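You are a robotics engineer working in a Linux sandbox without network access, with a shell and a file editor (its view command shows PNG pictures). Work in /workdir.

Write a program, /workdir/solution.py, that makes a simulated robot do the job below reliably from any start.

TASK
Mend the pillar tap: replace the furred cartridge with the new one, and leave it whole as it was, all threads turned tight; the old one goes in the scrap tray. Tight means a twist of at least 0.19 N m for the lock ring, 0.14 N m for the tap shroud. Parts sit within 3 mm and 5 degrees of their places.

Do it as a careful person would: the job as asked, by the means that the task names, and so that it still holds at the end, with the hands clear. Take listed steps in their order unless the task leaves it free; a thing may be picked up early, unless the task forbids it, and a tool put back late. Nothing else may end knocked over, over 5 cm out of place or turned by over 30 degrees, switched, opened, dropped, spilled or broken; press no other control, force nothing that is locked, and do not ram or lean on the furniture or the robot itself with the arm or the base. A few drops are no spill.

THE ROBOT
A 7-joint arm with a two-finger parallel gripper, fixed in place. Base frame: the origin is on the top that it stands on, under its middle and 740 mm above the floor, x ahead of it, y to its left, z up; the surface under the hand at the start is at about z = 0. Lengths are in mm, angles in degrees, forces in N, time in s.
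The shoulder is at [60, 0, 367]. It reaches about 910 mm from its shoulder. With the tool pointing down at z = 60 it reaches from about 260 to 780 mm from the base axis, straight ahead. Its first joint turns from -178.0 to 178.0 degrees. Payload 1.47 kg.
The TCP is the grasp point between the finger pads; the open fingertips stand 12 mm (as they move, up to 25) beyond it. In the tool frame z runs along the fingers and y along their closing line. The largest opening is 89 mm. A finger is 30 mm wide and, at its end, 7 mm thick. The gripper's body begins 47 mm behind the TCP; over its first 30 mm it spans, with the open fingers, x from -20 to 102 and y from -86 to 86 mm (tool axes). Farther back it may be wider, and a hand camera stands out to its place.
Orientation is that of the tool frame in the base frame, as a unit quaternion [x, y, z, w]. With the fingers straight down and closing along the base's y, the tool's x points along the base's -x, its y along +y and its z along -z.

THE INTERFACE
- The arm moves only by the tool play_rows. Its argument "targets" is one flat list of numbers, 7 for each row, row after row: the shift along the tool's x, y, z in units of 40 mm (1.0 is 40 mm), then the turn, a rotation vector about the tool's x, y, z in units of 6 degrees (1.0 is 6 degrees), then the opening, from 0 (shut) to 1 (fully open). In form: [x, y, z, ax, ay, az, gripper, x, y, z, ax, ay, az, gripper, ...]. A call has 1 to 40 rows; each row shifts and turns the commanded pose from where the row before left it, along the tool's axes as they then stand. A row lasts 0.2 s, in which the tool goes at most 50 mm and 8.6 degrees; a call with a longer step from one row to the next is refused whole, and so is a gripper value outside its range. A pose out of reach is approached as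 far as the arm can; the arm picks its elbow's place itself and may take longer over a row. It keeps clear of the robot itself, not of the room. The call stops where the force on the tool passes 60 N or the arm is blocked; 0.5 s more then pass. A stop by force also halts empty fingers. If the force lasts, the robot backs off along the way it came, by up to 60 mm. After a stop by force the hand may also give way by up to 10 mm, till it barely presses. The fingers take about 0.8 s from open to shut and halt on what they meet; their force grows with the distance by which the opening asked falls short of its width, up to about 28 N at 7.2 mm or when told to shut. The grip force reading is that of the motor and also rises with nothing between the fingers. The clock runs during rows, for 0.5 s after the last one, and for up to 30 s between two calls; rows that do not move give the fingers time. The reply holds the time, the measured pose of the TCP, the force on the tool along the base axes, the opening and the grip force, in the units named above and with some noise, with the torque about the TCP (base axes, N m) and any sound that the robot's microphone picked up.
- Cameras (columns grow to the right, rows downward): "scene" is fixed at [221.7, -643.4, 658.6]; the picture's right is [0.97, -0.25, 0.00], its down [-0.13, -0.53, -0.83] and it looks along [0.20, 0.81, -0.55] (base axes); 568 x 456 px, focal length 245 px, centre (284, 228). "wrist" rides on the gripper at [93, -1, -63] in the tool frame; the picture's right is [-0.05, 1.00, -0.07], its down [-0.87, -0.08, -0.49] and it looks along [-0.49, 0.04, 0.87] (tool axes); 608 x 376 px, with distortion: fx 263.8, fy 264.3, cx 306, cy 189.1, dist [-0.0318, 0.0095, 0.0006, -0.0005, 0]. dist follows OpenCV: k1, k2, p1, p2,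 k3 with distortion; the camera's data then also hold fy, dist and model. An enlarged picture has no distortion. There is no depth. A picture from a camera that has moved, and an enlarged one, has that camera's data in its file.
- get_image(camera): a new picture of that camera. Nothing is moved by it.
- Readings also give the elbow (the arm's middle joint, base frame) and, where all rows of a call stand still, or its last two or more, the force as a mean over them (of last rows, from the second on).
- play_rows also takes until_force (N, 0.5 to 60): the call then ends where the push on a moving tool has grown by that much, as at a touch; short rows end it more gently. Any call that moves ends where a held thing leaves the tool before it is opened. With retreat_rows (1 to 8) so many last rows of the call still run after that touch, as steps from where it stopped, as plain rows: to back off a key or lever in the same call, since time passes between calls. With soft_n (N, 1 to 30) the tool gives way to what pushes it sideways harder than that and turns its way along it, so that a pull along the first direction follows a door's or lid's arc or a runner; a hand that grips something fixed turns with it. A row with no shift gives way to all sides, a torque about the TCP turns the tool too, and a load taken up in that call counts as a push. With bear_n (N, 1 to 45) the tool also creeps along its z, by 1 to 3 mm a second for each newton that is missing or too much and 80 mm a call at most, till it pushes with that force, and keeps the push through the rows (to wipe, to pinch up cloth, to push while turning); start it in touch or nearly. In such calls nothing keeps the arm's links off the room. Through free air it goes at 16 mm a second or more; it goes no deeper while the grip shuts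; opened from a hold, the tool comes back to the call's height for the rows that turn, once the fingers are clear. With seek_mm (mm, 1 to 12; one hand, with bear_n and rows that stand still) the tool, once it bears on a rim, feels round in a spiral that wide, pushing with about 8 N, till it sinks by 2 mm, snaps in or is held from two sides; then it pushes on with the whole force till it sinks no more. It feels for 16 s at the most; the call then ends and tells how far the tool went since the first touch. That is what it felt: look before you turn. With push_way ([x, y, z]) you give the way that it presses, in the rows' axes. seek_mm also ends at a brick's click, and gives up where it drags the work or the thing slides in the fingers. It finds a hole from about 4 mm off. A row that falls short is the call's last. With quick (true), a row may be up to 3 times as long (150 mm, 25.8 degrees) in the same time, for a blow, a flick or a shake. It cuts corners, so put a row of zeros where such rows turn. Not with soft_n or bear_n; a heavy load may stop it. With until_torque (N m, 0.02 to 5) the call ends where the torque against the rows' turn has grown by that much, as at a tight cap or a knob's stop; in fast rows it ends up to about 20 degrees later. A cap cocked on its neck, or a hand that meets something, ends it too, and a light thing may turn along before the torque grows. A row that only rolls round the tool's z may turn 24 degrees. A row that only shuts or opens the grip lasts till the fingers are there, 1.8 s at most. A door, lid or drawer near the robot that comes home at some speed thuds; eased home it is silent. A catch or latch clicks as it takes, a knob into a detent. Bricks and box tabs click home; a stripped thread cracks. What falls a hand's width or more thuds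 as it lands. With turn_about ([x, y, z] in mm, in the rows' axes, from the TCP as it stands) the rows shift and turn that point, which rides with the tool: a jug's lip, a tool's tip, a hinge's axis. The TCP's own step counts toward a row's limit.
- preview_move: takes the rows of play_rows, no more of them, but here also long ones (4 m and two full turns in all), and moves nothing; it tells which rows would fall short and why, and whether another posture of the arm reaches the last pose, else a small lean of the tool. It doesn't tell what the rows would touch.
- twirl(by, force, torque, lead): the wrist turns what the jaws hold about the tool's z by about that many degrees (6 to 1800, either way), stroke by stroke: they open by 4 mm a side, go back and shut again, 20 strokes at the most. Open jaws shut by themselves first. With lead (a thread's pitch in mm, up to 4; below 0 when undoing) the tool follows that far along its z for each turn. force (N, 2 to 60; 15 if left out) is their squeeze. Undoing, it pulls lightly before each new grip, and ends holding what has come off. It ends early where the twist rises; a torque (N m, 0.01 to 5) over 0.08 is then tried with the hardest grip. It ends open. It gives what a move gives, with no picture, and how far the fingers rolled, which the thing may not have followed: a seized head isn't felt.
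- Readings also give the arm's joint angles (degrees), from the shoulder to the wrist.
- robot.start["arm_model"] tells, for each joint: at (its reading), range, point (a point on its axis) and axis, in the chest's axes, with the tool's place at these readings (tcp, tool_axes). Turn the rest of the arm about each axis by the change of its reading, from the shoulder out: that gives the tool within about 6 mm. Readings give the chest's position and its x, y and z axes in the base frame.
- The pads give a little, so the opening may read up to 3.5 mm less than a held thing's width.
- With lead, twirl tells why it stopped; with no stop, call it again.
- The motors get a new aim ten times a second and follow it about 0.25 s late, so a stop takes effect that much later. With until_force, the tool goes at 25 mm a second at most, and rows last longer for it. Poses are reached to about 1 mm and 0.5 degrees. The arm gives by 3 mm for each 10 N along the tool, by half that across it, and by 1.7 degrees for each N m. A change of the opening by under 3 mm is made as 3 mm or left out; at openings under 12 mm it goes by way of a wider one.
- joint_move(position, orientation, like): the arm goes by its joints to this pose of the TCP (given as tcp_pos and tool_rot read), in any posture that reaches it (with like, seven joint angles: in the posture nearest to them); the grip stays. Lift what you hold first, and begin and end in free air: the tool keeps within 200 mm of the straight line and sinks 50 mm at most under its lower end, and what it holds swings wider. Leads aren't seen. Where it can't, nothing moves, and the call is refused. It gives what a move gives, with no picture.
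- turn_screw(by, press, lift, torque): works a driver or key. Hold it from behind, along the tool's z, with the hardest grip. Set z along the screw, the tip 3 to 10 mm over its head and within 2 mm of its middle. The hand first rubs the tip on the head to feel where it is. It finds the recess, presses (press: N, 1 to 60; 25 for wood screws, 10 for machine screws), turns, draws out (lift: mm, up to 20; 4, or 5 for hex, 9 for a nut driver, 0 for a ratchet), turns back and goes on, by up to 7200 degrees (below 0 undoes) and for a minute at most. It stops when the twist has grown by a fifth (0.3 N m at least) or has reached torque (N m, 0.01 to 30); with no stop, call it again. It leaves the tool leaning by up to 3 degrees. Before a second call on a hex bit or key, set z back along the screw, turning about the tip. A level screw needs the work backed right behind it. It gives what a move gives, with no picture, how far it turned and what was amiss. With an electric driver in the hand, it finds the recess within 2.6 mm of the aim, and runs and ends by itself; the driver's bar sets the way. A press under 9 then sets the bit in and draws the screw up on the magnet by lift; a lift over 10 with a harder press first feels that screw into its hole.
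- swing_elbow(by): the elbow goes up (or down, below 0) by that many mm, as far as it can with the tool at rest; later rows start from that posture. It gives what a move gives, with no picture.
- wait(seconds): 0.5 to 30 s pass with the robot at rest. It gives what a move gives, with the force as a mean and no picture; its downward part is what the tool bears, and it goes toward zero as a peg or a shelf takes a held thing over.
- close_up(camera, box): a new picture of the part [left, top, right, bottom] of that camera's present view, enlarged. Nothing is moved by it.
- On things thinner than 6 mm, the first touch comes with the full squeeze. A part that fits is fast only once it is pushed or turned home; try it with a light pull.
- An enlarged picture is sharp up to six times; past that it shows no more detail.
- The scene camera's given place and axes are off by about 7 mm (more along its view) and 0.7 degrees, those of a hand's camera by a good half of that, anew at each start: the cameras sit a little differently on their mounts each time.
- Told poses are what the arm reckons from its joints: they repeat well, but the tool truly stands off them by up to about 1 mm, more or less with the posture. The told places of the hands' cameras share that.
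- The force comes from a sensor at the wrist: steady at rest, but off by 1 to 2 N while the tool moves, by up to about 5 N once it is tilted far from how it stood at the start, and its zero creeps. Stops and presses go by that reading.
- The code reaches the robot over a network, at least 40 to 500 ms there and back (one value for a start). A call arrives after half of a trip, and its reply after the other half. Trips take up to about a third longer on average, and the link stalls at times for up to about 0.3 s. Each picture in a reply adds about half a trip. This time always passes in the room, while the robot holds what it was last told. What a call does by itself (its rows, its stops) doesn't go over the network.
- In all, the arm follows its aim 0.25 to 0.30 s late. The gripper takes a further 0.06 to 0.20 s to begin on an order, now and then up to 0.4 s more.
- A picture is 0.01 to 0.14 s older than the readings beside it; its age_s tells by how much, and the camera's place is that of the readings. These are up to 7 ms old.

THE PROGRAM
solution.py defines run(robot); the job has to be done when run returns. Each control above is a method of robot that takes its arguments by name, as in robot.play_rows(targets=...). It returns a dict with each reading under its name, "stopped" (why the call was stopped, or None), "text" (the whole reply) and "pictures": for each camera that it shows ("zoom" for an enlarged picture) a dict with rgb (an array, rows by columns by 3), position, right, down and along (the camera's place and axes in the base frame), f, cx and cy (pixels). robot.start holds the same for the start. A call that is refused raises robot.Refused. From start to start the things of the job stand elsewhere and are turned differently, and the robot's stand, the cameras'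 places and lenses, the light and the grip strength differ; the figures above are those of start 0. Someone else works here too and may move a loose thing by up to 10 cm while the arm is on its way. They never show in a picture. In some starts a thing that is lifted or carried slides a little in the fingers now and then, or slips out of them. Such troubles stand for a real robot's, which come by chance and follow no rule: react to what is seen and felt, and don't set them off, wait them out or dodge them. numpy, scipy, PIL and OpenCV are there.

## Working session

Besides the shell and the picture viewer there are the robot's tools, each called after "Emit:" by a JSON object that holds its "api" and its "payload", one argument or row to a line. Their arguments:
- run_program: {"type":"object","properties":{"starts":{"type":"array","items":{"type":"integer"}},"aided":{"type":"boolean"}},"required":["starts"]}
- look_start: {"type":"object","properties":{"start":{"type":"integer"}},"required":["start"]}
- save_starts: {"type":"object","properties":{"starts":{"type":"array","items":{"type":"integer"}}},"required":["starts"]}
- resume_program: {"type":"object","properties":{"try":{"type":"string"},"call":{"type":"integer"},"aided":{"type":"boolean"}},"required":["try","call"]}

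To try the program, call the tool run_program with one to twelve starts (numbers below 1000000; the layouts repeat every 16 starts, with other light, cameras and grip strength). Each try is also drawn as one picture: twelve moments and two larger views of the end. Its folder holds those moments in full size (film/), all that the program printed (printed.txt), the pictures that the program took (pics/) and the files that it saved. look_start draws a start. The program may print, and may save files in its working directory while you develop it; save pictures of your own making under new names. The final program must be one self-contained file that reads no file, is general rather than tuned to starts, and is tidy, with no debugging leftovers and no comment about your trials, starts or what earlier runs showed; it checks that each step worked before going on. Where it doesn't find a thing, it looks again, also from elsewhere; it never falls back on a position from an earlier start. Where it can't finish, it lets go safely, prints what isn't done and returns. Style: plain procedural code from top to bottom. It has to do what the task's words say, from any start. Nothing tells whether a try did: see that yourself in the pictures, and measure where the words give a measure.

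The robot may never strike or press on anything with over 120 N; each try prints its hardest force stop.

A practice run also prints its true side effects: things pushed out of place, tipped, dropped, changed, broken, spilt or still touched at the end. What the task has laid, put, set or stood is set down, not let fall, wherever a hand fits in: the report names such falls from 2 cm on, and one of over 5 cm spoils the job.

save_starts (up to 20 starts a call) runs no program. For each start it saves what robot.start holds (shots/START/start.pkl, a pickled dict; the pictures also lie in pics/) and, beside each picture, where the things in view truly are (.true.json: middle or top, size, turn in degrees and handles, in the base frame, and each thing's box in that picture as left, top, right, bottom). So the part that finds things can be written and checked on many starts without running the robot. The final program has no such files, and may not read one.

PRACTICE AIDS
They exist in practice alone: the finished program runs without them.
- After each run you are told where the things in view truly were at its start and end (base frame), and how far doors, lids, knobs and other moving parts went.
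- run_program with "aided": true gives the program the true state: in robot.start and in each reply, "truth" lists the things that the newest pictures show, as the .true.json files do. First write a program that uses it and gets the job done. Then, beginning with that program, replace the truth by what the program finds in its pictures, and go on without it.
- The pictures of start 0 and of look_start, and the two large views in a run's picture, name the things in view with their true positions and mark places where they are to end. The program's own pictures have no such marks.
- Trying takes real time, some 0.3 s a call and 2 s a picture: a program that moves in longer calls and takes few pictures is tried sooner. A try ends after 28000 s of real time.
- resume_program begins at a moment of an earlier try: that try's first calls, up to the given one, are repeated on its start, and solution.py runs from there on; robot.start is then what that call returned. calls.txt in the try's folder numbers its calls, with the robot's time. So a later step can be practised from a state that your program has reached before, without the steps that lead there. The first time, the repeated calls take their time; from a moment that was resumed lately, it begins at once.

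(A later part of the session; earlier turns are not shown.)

Emit:
{"api": "run_program", "payload": {
  "starts": [94,95,96,97,98,99,100,101,102,103,104,105],
  "aided": true
}}

```text
start 94: the program ran to its end; ended at 1053 s after 536 calls; force stops 0; side effects: none; picture: runs/044_start94/film.png
truly, at the start (base frame, mm): new cartridge middle [315.0, -324.0, 28.0], turned -162.0 degrees; tap shroud middle [434.0, -279.0, 125.0], turned -155.0 degrees; tap head middle [437.0, -261.0, 160.0], turned 169.0 degrees; scrap tray top [192.0, -306.0, -1.0], turned 151.0 degrees
truly, at the end (base frame, mm): tap shroud middle [434.0, -279.0, 125.0], turned 162.0 degrees; tap head middle [437.0, -261.0, 160.0], turned 169.0 degrees; furred cartridge middle [195.0, -306.0, 32.0], turned 173.0 degrees; scrap tray top [193.0, -307.0, -1.0], turned 151.0 degrees; scrap tray middle [193.0, -307.0, 7.0], turned 151.0 degrees; leaflet middle [353.0, -553.0, 135.0], turned 163.0 degrees
The tap is mended.

start 95: the program ran to its end; ended at 1042 s after 574 calls; force stops 0; side effects: none; picture: runs/044_start95/film.png
truly, at the start (base frame, mm): new cartridge middle [459.0, 294.0, 28.0], turned -40.0 degrees; tap shroud middle [436.0, 373.0, 127.0], turned -73.0 degrees; tap head middle [426.0, 388.0, 163.0], turned -148.0 degrees; scrap tray top [280.0, 351.0, -1.0], turned 83.0 degrees; scrap tray middle [280.0, 351.0, 7.0], turned 83.0 degrees; shampoo flask middle [422.0, 629.0, 55.0], turned -121.0 degrees
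truly, at the end (base frame, mm): tap shroud middle [436.0, 373.0, 127.0], turned -131.0 degrees; tap head middle [426.0, 388.0, 163.0], turned -149.0 degrees; furred cartridge middle [279.0, 353.0, 32.0], turned -74.0 degrees; scrap tray top [280.0, 351.0, -1.0], turned 83.0 degrees; scrap tray middle [280.0, 351.0, 7.0], turned 83.0 degrees; leaflet middle [466.0, 89.0, 118.0], turned -161.0 degrees; shampoo flask middle [422.0, 629.0, 55.0], turned -121.0 degrees
The tap is mended.

start 96: the program ran to its end; ended at 1150 s after 559 calls; force stops 0; side effects: none; picture: runs/044_start96/film.png
truly, at the start (base frame, mm): new cartridge middle [614.0, 179.0, 32.0], turned -95.0 degrees; tap shroud middle [468.0, 89.0, 128.0], turned 137.0 degrees; tap head middle [465.0, 72.0, 162.0], turned -10.0 degrees; scrap tray top [652.0, 56.0, 4.0], turned 122.0 degrees; shampoo flask middle [277.0, -57.0, 60.0], turned -4.0 degrees
truly, at the end (base frame, mm): tap shroud middle [468.0, 89.0, 128.0], turned 33.0 degrees; tap head middle [465.0, 72.0, 162.0], turned -10.0 degrees; furred cartridge middle [654.0, 58.0, 36.0], turned -72.0 degrees; scrap tray top [652.0, 56.0, 4.0], turned 122.0 degrees; scrap tray middle [652.0, 56.0, 11.0], turned 122.0 degrees; leaflet middle [571.0, 366.0, 132.0], turned -8.0 degrees
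The tap is mended.

start 97: the program ran to its end; ended at 969 s after 532 calls; force stops 0; side effects: none; picture: runs/044_start97/film.png
truly, at the start (base frame, mm): new cartridge middle [462.0, 184.0, 25.0], turned -49.0 degrees; tap shroud middle [364.0, 108.0, 122.0], turned 98.0 degrees; tap head middle [367.0, 91.0, 157.0], turned 10.0 degrees; scrap tray top [546.0, 108.0, -3.0], turned -14.0 degrees; shampoo flask middle [293.0, -141.0, 53.0], turned -17.0 degrees
truly, at the end (base frame, mm): tap shroud middle [364.0, 108.0, 122.0], turned 125.0 degrees; tap head middle [367.0, 91.0, 157.0], turned 10.0 degrees; furred cartridge middle [549.0, 106.0, 30.0], turned -27.0 degrees; scrap tray top [546.0, 108.0, -3.0], turned -14.0 degrees; scrap tray middle [546.0, 108.0, 6.0], turned -14.0 degrees; leaflet middle [352.0, 333.0, 133.0], turned 12.0 degrees
The tap is mended.

start 98: the program ran to its end; ended at 1245 s after 577 calls; force stops 0; side effects: none; picture: runs/044_start98/film.png
truly, at the start (base frame, mm): new cartridge middle [431.0, -306.0, 23.0], turned -110.0 degrees; tap shroud middle [297.0, -276.0, 119.0], turned -43.0 degrees; tap head middle [285.0, -289.0, 155.0], turned -43.0 degrees; scrap tray top [355.0, -423.0, -6.0], turned 124.0 degrees; leaflet middle [483.0, -51.0, 117.0], turned -48.0 degrees; scrap tray middle [355.0, -423.0, 2.0], turned 124.0 degrees
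truly, at the end (base frame, mm): tap shroud middle [297.0, -276.0, 119.0], turned 82.0 degrees; tap head middle [285.0, -289.0, 155.0], turned -43.0 degrees; furred cartridge middle [357.0, -424.0, 27.0], turned -119.0 degrees; scrap tray top [355.0, -424.0, -6.0], turned 124.0 degrees; scrap tray middle [355.0, -424.0, 2.0], turned 124.0 degrees
Trying again, as the new cartridge slipped
The tap is mended.

start 99: the program ran to its end; ended at 1003 s after 520 calls; force stops 0; side effects: none; picture: runs/044_start99/film.png
truly, at the start (base frame, mm): new cartridge middle [657.0, 156.0, 31.0], turned -118.0 degrees; tap shroud middle [503.0, 98.0, 122.0], turned 159.0 degrees; tap head middle [502.0, 81.0, 155.0], turned -2.0 degrees; scrap tray top [787.0, 95.0, 4.0], turned 15.0 degrees; shampoo flask middle [382.0, -117.0, 60.0], turned -18.0 degrees
truly, at the end (base frame, mm): tap shroud middle [503.0, 98.0, 122.0], turned 28.0 degrees; tap head middle [503.0, 81.0, 155.0], turned -1.0 degrees; furred cartridge middle [789.0, 94.0, 34.0], turned -95.0 degrees; scrap tray top [788.0, 95.0, 4.0], turned 15.0 degrees; scrap tray middle [788.0, 95.0, 11.0], turned 15.0 degrees; leaflet middle [604.0, 345.0, 124.0], turned -15.0 degrees
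The tap is mended.

start 100: the program ran to its end; ended at 1041 s after 583 calls; force stops 0; side effects: none; picture: runs/044_start100/film.png
truly, at the start (base frame, mm): new cartridge middle [70.0, 599.0, 31.0], turned -175.0 degrees; tap shroud middle [126.0, 639.0, 126.0], turned -76.0 degrees; tap head middle [109.0, 634.0, 160.0], turned -76.0 degrees; scrap tray top [126.0, 362.0, 3.0], turned -88.0 degrees; scrap tray middle [126.0, 362.0, 10.0], turned -88.0 degrees; leaflet middle [347.0, 608.0, 129.0], turned -74.0 degrees
truly, at the end (base frame, mm): tap shroud middle [126.0, 639.0, 126.0], turned 52.0 degrees; tap head middle [109.0, 635.0, 160.0], turned -77.0 degrees; furred cartridge middle [126.0, 363.0, 35.0], turned -80.0 degrees; scrap tray top [126.0, 362.0, 3.0], turned -88.0 degrees; scrap tray middle [126.0, 362.0, 10.0], turned -88.0 degrees; leaflet middle [347.0, 608.0, 129.0], turned -74.0 degrees
The tap is mended.

start 101: the program ran to its end; ended at 863 s after 452 calls; force stops 0; side effects: none; picture: runs/044_start101/film.png
truly, at the start (base frame, mm): new cartridge middle [333.0, 347.0, 24.0], turned 176.0 degrees; tap shroud middle [340.0, 269.0, 124.0], turned -150.0 degrees; tap head middle [350.0, 254.0, 159.0], turned 33.0 degrees; scrap tray top [529.0, 336.0, -5.0], turned -75.0 degrees; shampoo flask middle [298.0, 54.0, 51.0], turned 10.0 degrees
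truly, at the end (base frame, mm): new cartridge middle [699.0, 112.0, 24.0], turned -137.0 degrees; lock ring middle [550.0, 179.0, -1.0], turned 176.0 degrees; tap shroud middle [499.0, 80.0, 8.0], turned 25.0 degrees; tap head middle [407.0, 131.0, 9.0], turned -7.0 degrees; furred cartridge middle [528.0, 338.0, 29.0], turned -65.0 degrees; scrap tray top [529.0, 336.0, -5.0], turned -75.0 degrees; scrap tray middle [529.0, 336.0, 4.0], turned -75.0 degrees
Trying again, as the shroud slipped
Trying again, as something is under the shroud
Trying again, as the new cartridge slipped
Stopped, as the arm was stopped in row 1: the held thing left the tool; the commanded pose is now the measured one. Not done: push in the new cartridge; screw the lock ring tight; screw the shroud tight; snap on the head.

start 102: the program ran to its end; ended at 867 s after 497 calls; force stops 0; side effects: none; picture: runs/044_start102/film.png
truly, at the start (base frame, mm): new cartridge middle [592.0, 31.0, 28.0], turned 161.0 degrees; tap shroud middle [419.0, 78.0, 124.0], turned 162.0 degrees; tap head middle [418.0, 60.0, 158.0], turned -4.0 degrees; scrap tray top [656.0, -21.0, -1.0], turned 84.0 degrees; leaflet middle [539.0, 290.0, 132.0], turned -18.0 degrees
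truly, at the end (base frame, mm): tap shroud middle [419.0, 78.0, 123.0], turned -156.0 degrees; tap head middle [418.0, 60.0, 158.0], turned -3.0 degrees; furred cartridge middle [656.0, -23.0, 31.0], turned -106.0 degrees; scrap tray top [656.0, -21.0, -1.0], turned 84.0 degrees; scrap tray middle [656.0, -21.0, 7.0], turned 84.0 degrees; leaflet middle [539.0, 290.0, 132.0], turned -18.0 degrees
The tap is mended.

start 103: the program ran to its end; ended at 1161 s after 565 calls; force stops 0; side effects: none; picture: runs/044_start103/film.png
truly, at the start (base frame, mm): new cartridge middle [391.0, 44.0, 29.0], turned 56.0 degrees; tap shroud middle [438.0, -16.0, 122.0], turned 36.0 degrees; tap head middle [436.0, -33.0, 156.0], turned -5.0 degrees; scrap tray top [574.0, 40.0, 2.0], turned -114.0 degrees; shampoo flask middle [308.0, -258.0, 58.0], turned -31.0 degrees
truly, at the end (base frame, mm): tap shroud middle [438.0, -16.0, 122.0], turned 100.0 degrees; tap head middle [436.0, -33.0, 156.0], turned -4.0 degrees; furred cartridge middle [574.0, 40.0, 34.0], turned 61.0 degrees; scrap tray top [574.0, 40.0, 2.0], turned -114.0 degrees; leaflet middle [544.0, 263.0, 134.0], turned -6.0 degrees; scrap tray middle [574.0, 40.0, 11.0], turned -114.0 degrees; hand wash flask middle [228.0, 179.0, 58.0], turned 64.0 degrees
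The tap is mended.

start 104: the program ran to its end; ended at 1143 s after 559 calls; force stops 0; side effects: none; picture: runs/044_start104/film.png
truly, at the start (base frame, mm): new cartridge middle [461.0, -5.0, 24.0], turned -173.0 degrees; tap shroud middle [529.0, 82.0, 119.0], turned -109.0 degrees; tap head middle [531.0, 65.0, 152.0], turned 7.0 degrees; scrap tray top [721.0, 183.0, -3.0], turned -80.0 degrees; shampoo flask middle [434.0, -174.0, 52.0], turned 20.0 degrees
truly, at the end (base frame, mm): tap shroud middle [529.0, 82.0, 118.0], turned 96.0 degrees; tap head middle [532.0, 65.0, 152.0], turned 8.0 degrees; furred cartridge middle [721.0, 187.0, 28.0], turned -78.0 degrees; scrap tray top [721.0, 183.0, -3.0], turned -80.0 degrees; scrap tray middle [721.0, 183.0, 5.0], turned -80.0 degrees; leaflet middle [517.0, 390.0, 132.0], turned 7.0 degrees
The tap is mended.

start 105: the program ran to its end; ended at 1177 s after 759 calls; force stops 0; side effects: none; picture: runs/044_start105/film.png
truly, at the start (base frame, mm): new cartridge middle [494.0, 367.0, 30.0], turned -50.0 degrees; tap shroud middle [505.0, 270.0, 120.0], turned -141.0 degrees; tap head middle [508.0, 254.0, 152.0], turned 11.0 degrees; scrap tray top [717.0, 214.0, 4.0], turned 22.0 degrees; shampoo flask middle [381.0, 4.0, 60.0], turned 47.0 degrees; hand wash flask middle [241.0, 388.0, 60.0], turned 48.0 degrees
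truly, at the end (base frame, mm): new cartridge middle [494.0, 367.0, 30.0], turned -50.0 degrees; lock ring middle [505.0, 270.0, 121.0], turned 157.0 degrees; tap shroud middle [505.0, 270.0, 120.0], turned -141.0 degrees; tap head middle [548.0, 219.0, 19.0], turned -90.0 degrees; furred cartridge middle [505.0, 270.0, 125.0], turned 12.0 degrees; scrap tray top [717.0, 214.0, 4.0], turned 22.0 degrees; leaflet middle [576.0, 571.0, 140.0], turned 3.0 degrees; hand wash flask middle [241.0, 388.0, 60.0], turned 48.0 degrees; scrap tray middle [717.0, 214.0, 13.0], turned 22.0 degrees; shampoo flask middle [381.0, 4.0, 60.0], turned 47.0 degrees
Trying again, as the head slipped
Trying again, as the head is not to be seen
Trying again, as the head is not to be seen
Trying again, as the head is not to be seen
Trying again, as the head is not to be seen
Trying again, as the head is not to be seen
Trying again, as the head is not to be seen
Trying again, as the head is not to be seen
Trying again, as the head is not to be seen
Stopped, as the head is not to be seen. Not done: take off the head; unscrew the shroud; unscrew the lock ring; put the furred cartridge in the scrap tray; push in the new cartridge; screw the lock ring tight; screw the shroud tight; snap on the head.
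```

```bash
cd /workdir && wc -l src/*.py && cat dev/build.sh
```

```text
   55 src/10_head.py
   77 src/20_geom.py
  151 src/30_arm.py
  121 src/40_pics.py
  119 src/50_find.py
  140 src/60_map.py
  154 src/65_room.py
  118 src/70_parts.py
  273 src/80_work.py
   55 src/85_mishap.py
  111 src/90_run.py
 1374 total
#!/bin/bash
# build.sh [extra dev files appended]
cd /workdir; cat src/*.py > dev/sol.py; cat src/*.py "$@" > solution.py
```

```bash
cd /workdir && cat src/10_head.py src/20_geom.py src/30_arm.py src/40_pics.py
```

```text
"""Mend the pillar tap: take it apart, change the cartridge and put it together again.

Lengths are in mm and angles in degrees, in the base frame. The hand's "yaw" is the compass
direction in which its camera looks; its "lean" tips the fingers toward that direction.
"""
from types import SimpleNamespace

import cv2
import numpy as np
from scipy import ndimage
from scipy.optimize import least_squares
from scipy.spatial import cKDTree
from scipy.spatial.transform import Rotation

UP = np.array([0.0, 0.0, 1.0])
FULL_OPENING = 88.8
ARM_LENGTH, WRIST_OFFSET, HAND_LENGTH = 638.0, 76.0, 247.0
LEFTMOST_BEARING = 106  # beyond it the arm meets the mast on the robot's stand
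TAP_HEIGHT = 179.6
PITCH = 1.5
FIRM_TWIST = 0.34
GUARD = 8.0
WORKING_ROLL = 90
LEANS = (0, -8, 8, -16, 16, -24, 24, -32, -40)
STATIONS, BETWEEN_STATIONS = (144, 72, 0, -72, -144), (108, 36, -36, -108)
FORWARD, BACKWARD = 30, -60
SURE_LIKENESS, LEAST_LIKENESS = 0.52, 0.40

# The parts' shapes in a tap of TAP_HEIGHT. Heights count from a part's foot.
#   seat: how high the foot sits in the tap; draw: how far it has to rise to be free; tight: its thread's twist in N m
#   body: cylinders (radius, from, to); rims: circular edges (radius, height)
#   holds when standing, lying and upturned, best first: (width, height of the pinch, its offset on the pads)
SHAPES = {
    "head": dict(seat=145.4, draw=22, tight=0, body=[(23.5, 1.8, 30), (22.3, 30, 33.2)],
                 rims=[(4.15, 1.9), (21.95, 0), (23.5, 1.5), (22.42, 33.2), (8, 34)],
                 holds=[(47.2, 10, 0)], lying=[(47.2, 12, 4)], upturned=[(47.2, 12, 0)]),
    "shroud": dict(seat=111.5, draw=12, tight=0.14, body=[(23, 0, 29), (21.7, 29, 32.7)],
                   rims=[(23, 0), (19.5, 0), (21.75, 31.8), (8.85, 32.7)],
                   holds=[(46.1, 10, 0)], lying=[(46.1, 18, 0)], upturned=[(46.1, 16, 0)]),
    "lock ring": dict(seat=121.0, draw=12, tight=0.19, body=[(18.35, 0, 15.25)],
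                      rims=[(18.35, 0), (15, 0), (18.35, 15.25), (8.5, 15.25)],
                      holds=[(36.8, 7.5, 0)], lying=[(36.8, 13, -6)], upturned=[(36.8, 3, 2)]),
    "cartridge": dict(seat=101.0, draw=34, tight=0, body=[(9.2, 0, 9.65), (10.2, 9.65, 31.3), (7.5, 31.3, 46), (3.4, 46, 63.45)],
                      rims=[(9.2, 0), (10.2, 9.65), (10.2, 31.3), (7.5, 31.3), (7.5, 46), (3.4, 46), (3.4, 63.45)],
                      holds=[(16, 39.5, 0), (7.6, 56, 0), (7.6, 56, 7), (7.6, 56, -7)],
                      lying=[(21, 26, 9), (20, -6, 0), (7.6, 66, 0)], upturned=[]),
}


class Mishap(RuntimeError):
    """A step went wrong in a way that another attempt may mend."""


class Obstructed(Mishap):
    """The hand, or what it holds, met something that was not expected there."""


# ---------------------------------------------------------------- geometry

def wrap(angle):
    return (angle + 180.0) % 360.0 - 180.0


def heading(angle):
    return np.array([np.cos(np.radians(angle)), np.sin(np.radians(angle)), 0.0])


def compass(vector):
    return float(np.degrees(np.arctan2(vector[1], vector[0])))


def unit(vector):
    return vector / np.linalg.norm(vector, axis=-1, keepdims=True)


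def at_height(point, z):
    return np.array([point[0], point[1], z], float)


def turned(vector):
    """The rotation matrix of a rotation vector in degrees."""
    return Rotation.from_rotvec(np.asarray(vector, float), degrees=True).as_matrix()


def turn_between(first, second):
    """The rotation vector, in the first frame's axes, that leads to the second frame."""
    return Rotation.from_matrix(first.T @ second).as_rotvec(degrees=True)


def hand_axes(yaw, lean=0.0):
    return turned(UP * yaw) @ np.diag([-1.0, 1.0, -1.0]) @ turned([0, -lean, 0])


def yaw_of(axes):
    return compass(axes[:, 1]) - 90.0


def tip_length(opening):
    """How far the fingertips stand beyond the TCP at an opening."""
    return float(np.interp(opening, [0, 8, 21, 36, 46, 58, 71, 89], [24.6, 25.4, 25.8, 25.0, 24.0, 22.0, 18.9, 12.5]))


def project(view, points):
    """The pixels at which points show in a picture; far outside it for points behind the camera."""
    seen = (np.asarray(points, float) - view.position) @ view.axes
    depth = np.maximum(seen[..., 2:], 1e-3)
    return np.clip(seen[..., :2] / depth * view.f + view.centre, -9999, 9999)


def rays(view, pixels):
    flat = (np.asarray(pixels, float) - view.centre) / view.f
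    return np.concatenate([flat, np.ones(flat.shape[:-1] + (1,))], -1) @ view.axes.T


def on_level(view, pixels, z):
    """Where the rays through pixels meet the level plane at height z."""
    ray = rays(view, pixels)
    return view.position + ray * (z - view.position[2]) / np.minimum(ray[..., 2:], -1e-3)


def within(view, pixels, margin=2):
    rows, columns = view.rgb.shape[:2]
    return ((pixels[..., 0] >= margin) & (pixels[..., 0] <= columns - 1 - margin)
            & (pixels[..., 1] >= margin) & (pixels[..., 1] <= rows - 1 - margin))


def sample(image, pixels):
    """An image's values at any array of pixels, interpolated."""
    flat = pixels.reshape(-1, 2).astype(np.float32)
    padded = np.pad(flat, ((0, -len(flat) % 256), (0, 0))).reshape(-1, 256, 2)
    values = cv2.remap(image, padded, None, cv2.INTER_LINEAR, borderMode=cv2.BORDER_REPLICATE)
    return values.reshape((-1,) + image.shape[2:])[:len(flat)].reshape(pixels.shape[:-1] + image.shape[2:])


# ---------------------------------------------------------------- the arm

def require(condition, trouble, kind=Mishap):
    if not condition:
        raise kind(trouble)


def take_in(job, reply):
    """Keep the readings of a reply."""
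    job.reply = reply
    job.position = np.array(reply["tcp_pos"], float)
    job.axes = Rotation.from_quat(reply["tool_rot"]).as_matrix()
    job.force = np.array(reply.get("mean force", reply["wrist_force"]), float)
    job.twist = reply["wrist_torque"][2]
    job.width = reply["width"]
    job.heard += str(reply.get("heard", ""))


def bearing(job, point):
    return compass(np.asarray(point)[:2] - job.shoulder[:2])


def wrist_turn(job, point, yaw):
    """How far the wrist is rolled from the middle of its range, for a yaw at a place."""
    return wrap(yaw - bearing(job, point) - 180.0)


def yaw_for(job, point, roll):
    return wrap(bearing(job, point) + 180.0 + roll)


def present_roll(job):
    return wrist_turn(job, job.position, yaw_of(job.axes))


def near_side(job):
    return 1 if present_roll(job) > 0 else -1


def wrist_of(point, axes):
    return point - axes[:, 2] * HAND_LENGTH


def stretch(job, point, axes):
    """How far the arm has to stretch for a pose of the hand."""
    wrist = (wrist_of(point, axes) - job.shoulder) @ axes
    return np.hypot(np.linalg.norm(wrist[:2]) - WRIST_OFFSET, wrist[2])


def play(job, steps, **options):
    """Play steps (a shift in mm and a turn in degrees, in tool axes). True if a stop ended them early."""
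    for first in range(0, len(steps), 40):
        targets = []
        for step in steps[first:first + 40]:
            targets += [float(v) / 40 for v in step[:3]] + [float(v) / 6 for v in step[3:]]
            targets.append(float(np.clip(job.opening / FULL_OPENING, 0, 1)))
        take_in(job, job.robot.play_rows(targets=targets, **options))
        stop = job.reply["stopped"] or ""
        if job.held is not None:
            require("left the tool" not in stop and job.width > job.held.width - 3.5, f"the {job.held.name} slipped")
        require("out of reach" not in job.reply["text"] and "robot's body" not in stop, "a pose is out of the arm's reach")
        if stop:
            if "limit" in stop or not options:
                raise RuntimeError("the arm was " + stop)
            return True
    return False


def rest(rows=3):
    return [np.zeros(6)] * rows


def path_between(job, start, end, count):
    """Points from one place to another, on a path that bends round the robot."""
    angles = bearing(job, start) + np.linspace(0, wrap(bearing(job, end) - bearing(job, start)), count)
    radii = np.linspace(*(np.linalg.norm((point - job.shoulder)[:2]) for point in (start, end)), count)
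    return np.array([at_height(job.shoulder + heading(angle) * radius, z)
                     for angle, radius, z in zip(angles, radii, np.linspace(start[2], end[2], count))])


def poses_to(job, end, end_axes, stride=35.0):
    """The points and the axes that lead to a pose, all in reach and with the wrist rolling the way that its range allows."""
    start, start_axes = job.position, job.axes
    swing = wrist_turn(job, end, yaw_of(end_axes)) - present_roll(job) + wrap(bearing(job, end) - bearing(job, start))
    tilt = turn_between(turned(UP * swing) @ start_axes, end_axes)
    length = np.linalg.norm(np.diff(path_between(job, start, end, 11), axis=0), axis=1).max() * 10
    count = int(np.ceil(max(1, length / stride, (abs(swing) + np.linalg.norm(tilt)) / 8.0)))
    frames = [turned(UP * swing * k / count) @ start_axes @ turned(tilt * k / count) for k in range(count + 1)]
    points = path_between(job, start, end, count + 1)
    longest = max(ARM_LENGTH, stretch(job, start, start_axes), stretch(job, end, end_axes))
    return [point - heading(bearing(job, point)) * max(0, stretch(job, point, frame) - longest)
            for point, frame in zip(points, frames)], frames


def steps_to(job, end, end_axes, stride=35.0):
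    points, frames = poses_to(job, end, end_axes, stride)
    return [np.r_[a.T @ vector, turn_between(a, b)] for vector, a, b in zip(np.diff(points, axis=0), frames, frames[1:])]


def move(job, point, axes, stride=35.0):
    play(job, steps_to(job, point, axes, stride))


def shift(job, vector, stride=35.0, still=0, **options):
    """Shift the commanded pose by a vector in base axes, then stand still for some rows."""
    vector = np.asarray(vector, float)
    count = int(np.ceil(max(1, np.linalg.norm(vector) / stride)))
    return play(job, [np.r_[job.axes.T @ vector / count, 0, 0, 0]] * count + rest(still), **options)


def arrive(job, point, axes, **options):
    """Reach a pose exactly. The arm leaves out very small steps, so each correction ends with a step down."""
    for high, low in ((9.0, 6.0), (3.0, 0.0)):
        steps = steps_to(job, point + UP * high, axes) + [np.r_[axes.T @ UP * (low - high), 0, 0, 0]]
        require(not play(job, steps, **options), "something is in the hand's way", Obstructed)


def rise(job, z, stride=35.0):
    if job.position[2] < z - 1:
        shift(job, UP * (z - job.position[2]), stride)


def set_jaws(job, opening):
    job.opening = opening
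    play(job, rest(3))


def take_posture(job, point, yaw):
    """Go to a high pose, with the elbow up and the forearm unrolled if the arm finds a way to that posture."""
    like = [bearing(job, point), 0, 0, 110, 0, 70, -wrist_turn(job, point, yaw)]
    try:
        take_in(job, job.robot.joint_move(position=[float(v) for v in point], like=[float(v) for v in like],
                                          orientation=Rotation.from_matrix(hand_axes(yaw)).as_quat().tolist()))
    except job.robot.Refused:
        move(job, point, hand_axes(yaw))
    require(not job.reply["stopped"], "the arm was stopped while changing its posture")


def lift_elbow(job):
    """Swing the elbow back up if it has sunk to one side, as it does while the wrist rolls, unless that would twist the arm further."""
    swivel, _, twist = job.reply["joint angles"][:3]
    if abs(twist) > 20 and abs(swivel - bearing(job, wrist_of(job.position, job.axes))) < 75:
        take_in(job, job.robot.swing_elbow(by=300))


def touch_down(job, depth, force=3.0):
    """Sink until something is met. The TCP's height there."""
    require(shift(job, -UP * depth, 1.5, until_force=force), "nothing was met on the way down")
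    return job.position[2]


# ---------------------------------------------------------------- pictures

def camera_axes(picture):
    return Rotation.from_matrix(np.column_stack([picture["right"], picture["down"], picture["along"]])).as_matrix()


def mount(view, error):
    """Set a view's true place from its told one and the camera's error on its bracket."""
    view.position = view.told_position + view.told_axes @ error[:3]
    view.axes = view.told_axes @ turned(error[3:])
    return view


def as_view(picture, error):
    """A picture without distortion, with its camera's data and its tint (log red and log blue over green)."""
    rgb = np.ascontiguousarray(picture["rgb"])
    f, centre = float(picture["f"]), np.array([picture["cx"], picture["cy"]], float) - 0.5
    if picture.get("dist") is not None:
        lens = np.array([[f, 0, centre[0]], [0, picture.get("fy", f), centre[1]], [0, 0, 1]])
        ideal = np.array([[f, 0, centre[0]], [0, f, centre[1]], [0, 0, 1]])
        rgb = cv2.undistort(rgb, lens, np.array(picture["dist"], float), None, ideal)
    light = np.log(cv2.GaussianBlur(rgb.astype(np.float32), (0, 0), 1.0) + 6)
    tint = light[..., ::2] - light[..., 1:2]
    view = SimpleNamespace(rgb=rgb, f=f, centre=centre, light=light, tint=tint, shade=np.dstack([light[..., 1], 2 * tint]),
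                           told_position=np.array(picture["position"], float), told_axes=camera_axes(picture))
    return mount(view, error)


def look(job):
    return as_view(job.robot.get_image(camera="wrist")["pictures"]["wrist"], job.camera_error)


def look_closely(job, point, radius):
    """An enlarged wrist picture of a ball round a point."""
    whole = SimpleNamespace(told_position=job.position + job.axes @ job.camera.place,
                            told_axes=job.axes @ job.camera.axes, f=job.camera.f, centre=job.camera.centre)
    mount(whole, job.camera_error)
    half = max(30.0, radius * whole.f / max(50.0, (point - whole.position) @ whole.axes[:, 2]))
    middle = np.clip(project(whole, point), 20, job.camera.size - 20)
    box = np.r_[np.maximum(middle - half, 0), np.minimum(middle + half, job.camera.size)]
    reply = job.robot.close_up(camera="wrist", box=[int(v) for v in box])
    return as_view(reply["pictures"]["zoom"], job.camera_error)


def blobs(mask, least):
    """The outlines of a mask's patches of at least so many pixels, largest first."""
    outlines, _ = cv2.findContours(mask.astype(np.uint8), cv2.RETR_EXTERNAL, cv2.CHAIN_APPROX_NONE)
    outlines = [line[:, 0].astype(np.float32) for line in outlines if cv2.contourArea(line) >= least]
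    return sorted(outlines, key=cv2.contourArea, reverse=True)


def blue_dots(view, z):
    """Round blue patches that would be of the size of the head's dot at height z: (middle, rim pixels), best first."""
    blue = view.tint[..., 1] - view.tint[..., 0]
    bright = np.exp(view.light[..., 2]) - np.exp(view.light[..., 0])
    found = []
    for level in (15, 22, 32, 45, 62, 85, 115):
        for line in blobs((bright > level) & (blue > 0.1), 20):
            flat = on_level(view, line, z)[:, :2].astype(np.float32)
            middle, sides, _ = cv2.fitEllipse(flat)
            radii = np.linalg.norm(flat - middle, axis=1)
            if 10 < min(sides) and max(sides) < 23 and radii.std() < 0.11 * radii.mean() and within(view, line).all():
                pixel = line.mean(0)
                inner, outer = (sample(bright, pixel + (line - pixel) * k) for k in (0.5, 1.6))
                contrast = np.median(inner) - np.percentile(outer, 80)
                if contrast > 15:
                    halfway = (np.median(inner) + np.median(outer)) / 2
                    found.append((contrast - 0.3 * abs(level - halfway), at_height(middle, z), line))
    found.sort(key=lambda dot: -dot[0])
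    dots = []
    for _, middle, line in found:
        if all(np.linalg.norm(middle - other) > 12 for other, _ in dots):
            dots.append((middle, line))
    return dots


def blue_bases(view):
    """Blue patches on the wooden top that are of the size of the tap's base, likeliest first."""
    blue = view.tint[..., 1] - view.tint[..., 0]
    found = []
    for line in blobs(blue > 0.1, 60):
        hull = cv2.convexHull(line)[:, 0]
        flat = on_level(view, hull, 15.0)[:, :2].astype(np.float32)
        around = np.median(sample(blue, hull.mean(0) + (hull - hull.mean(0)) * 1.4))
        middle, sides, _ = cv2.minAreaRect(flat)
        if 55 < min(sides) and max(sides) < 220 and around < -0.4:
            found.append((around, at_height(middle, 175.0)))
    return [middle for _, middle in sorted(found, key=lambda base: base[0])]


def edge_strength(view, points, across, gap):
    """How plainly a picture changes across edges at given points, from 0 to 1."""
    inner, outer = project(view, points - across * gap), project(view, points + across * gap)
    change = np.linalg.norm(sample(view.shade, inner) - sample(view.shade, outer), axis=-1) * within(view, inner)
    return change / (change + 0.3)


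def bar_direction(views, origin, start, end, half_width, flat=False):
    """The compass direction of a rod or flat bar that stands out from an upright axis. Its ends are (radius, height)."""
    def strength(angles, gap):
        ways = np.array([heading(angle) for angle in angles])[:, None]
        radii, heights = np.linspace(start, end, 14).T[..., None]
        line = origin + ways * radii + UP * heights
        total = 0
        for view in views:
            across = unit(np.cross(line[:, -1:] - line[:, :1], UP if flat else line - view.position))
            left, right = (edge_strength(view, line + across * side, across, gap).mean(1) for side in (half_width, -half_width))
            total = total + np.sqrt(left * right)
        return total

    rough = np.arange(-180.0, 180.0, 1.0)
    fine = rough[strength(rough, 1.0).argmax()] + np.arange(-2, 2, 0.2)
    return fine[strength(fine, 0.6).argmax()]


def lever_direction(job, views, top, axis=UP):
    """The compass direction of the lever of a head whose top is at a given point."""
    start, end = job.scale * np.array([[28, -9.5], [55, -7.7]]) * [1, axis[2]]
    return bar_direction(views, top, start, end, 3.85 * job.scale)
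```

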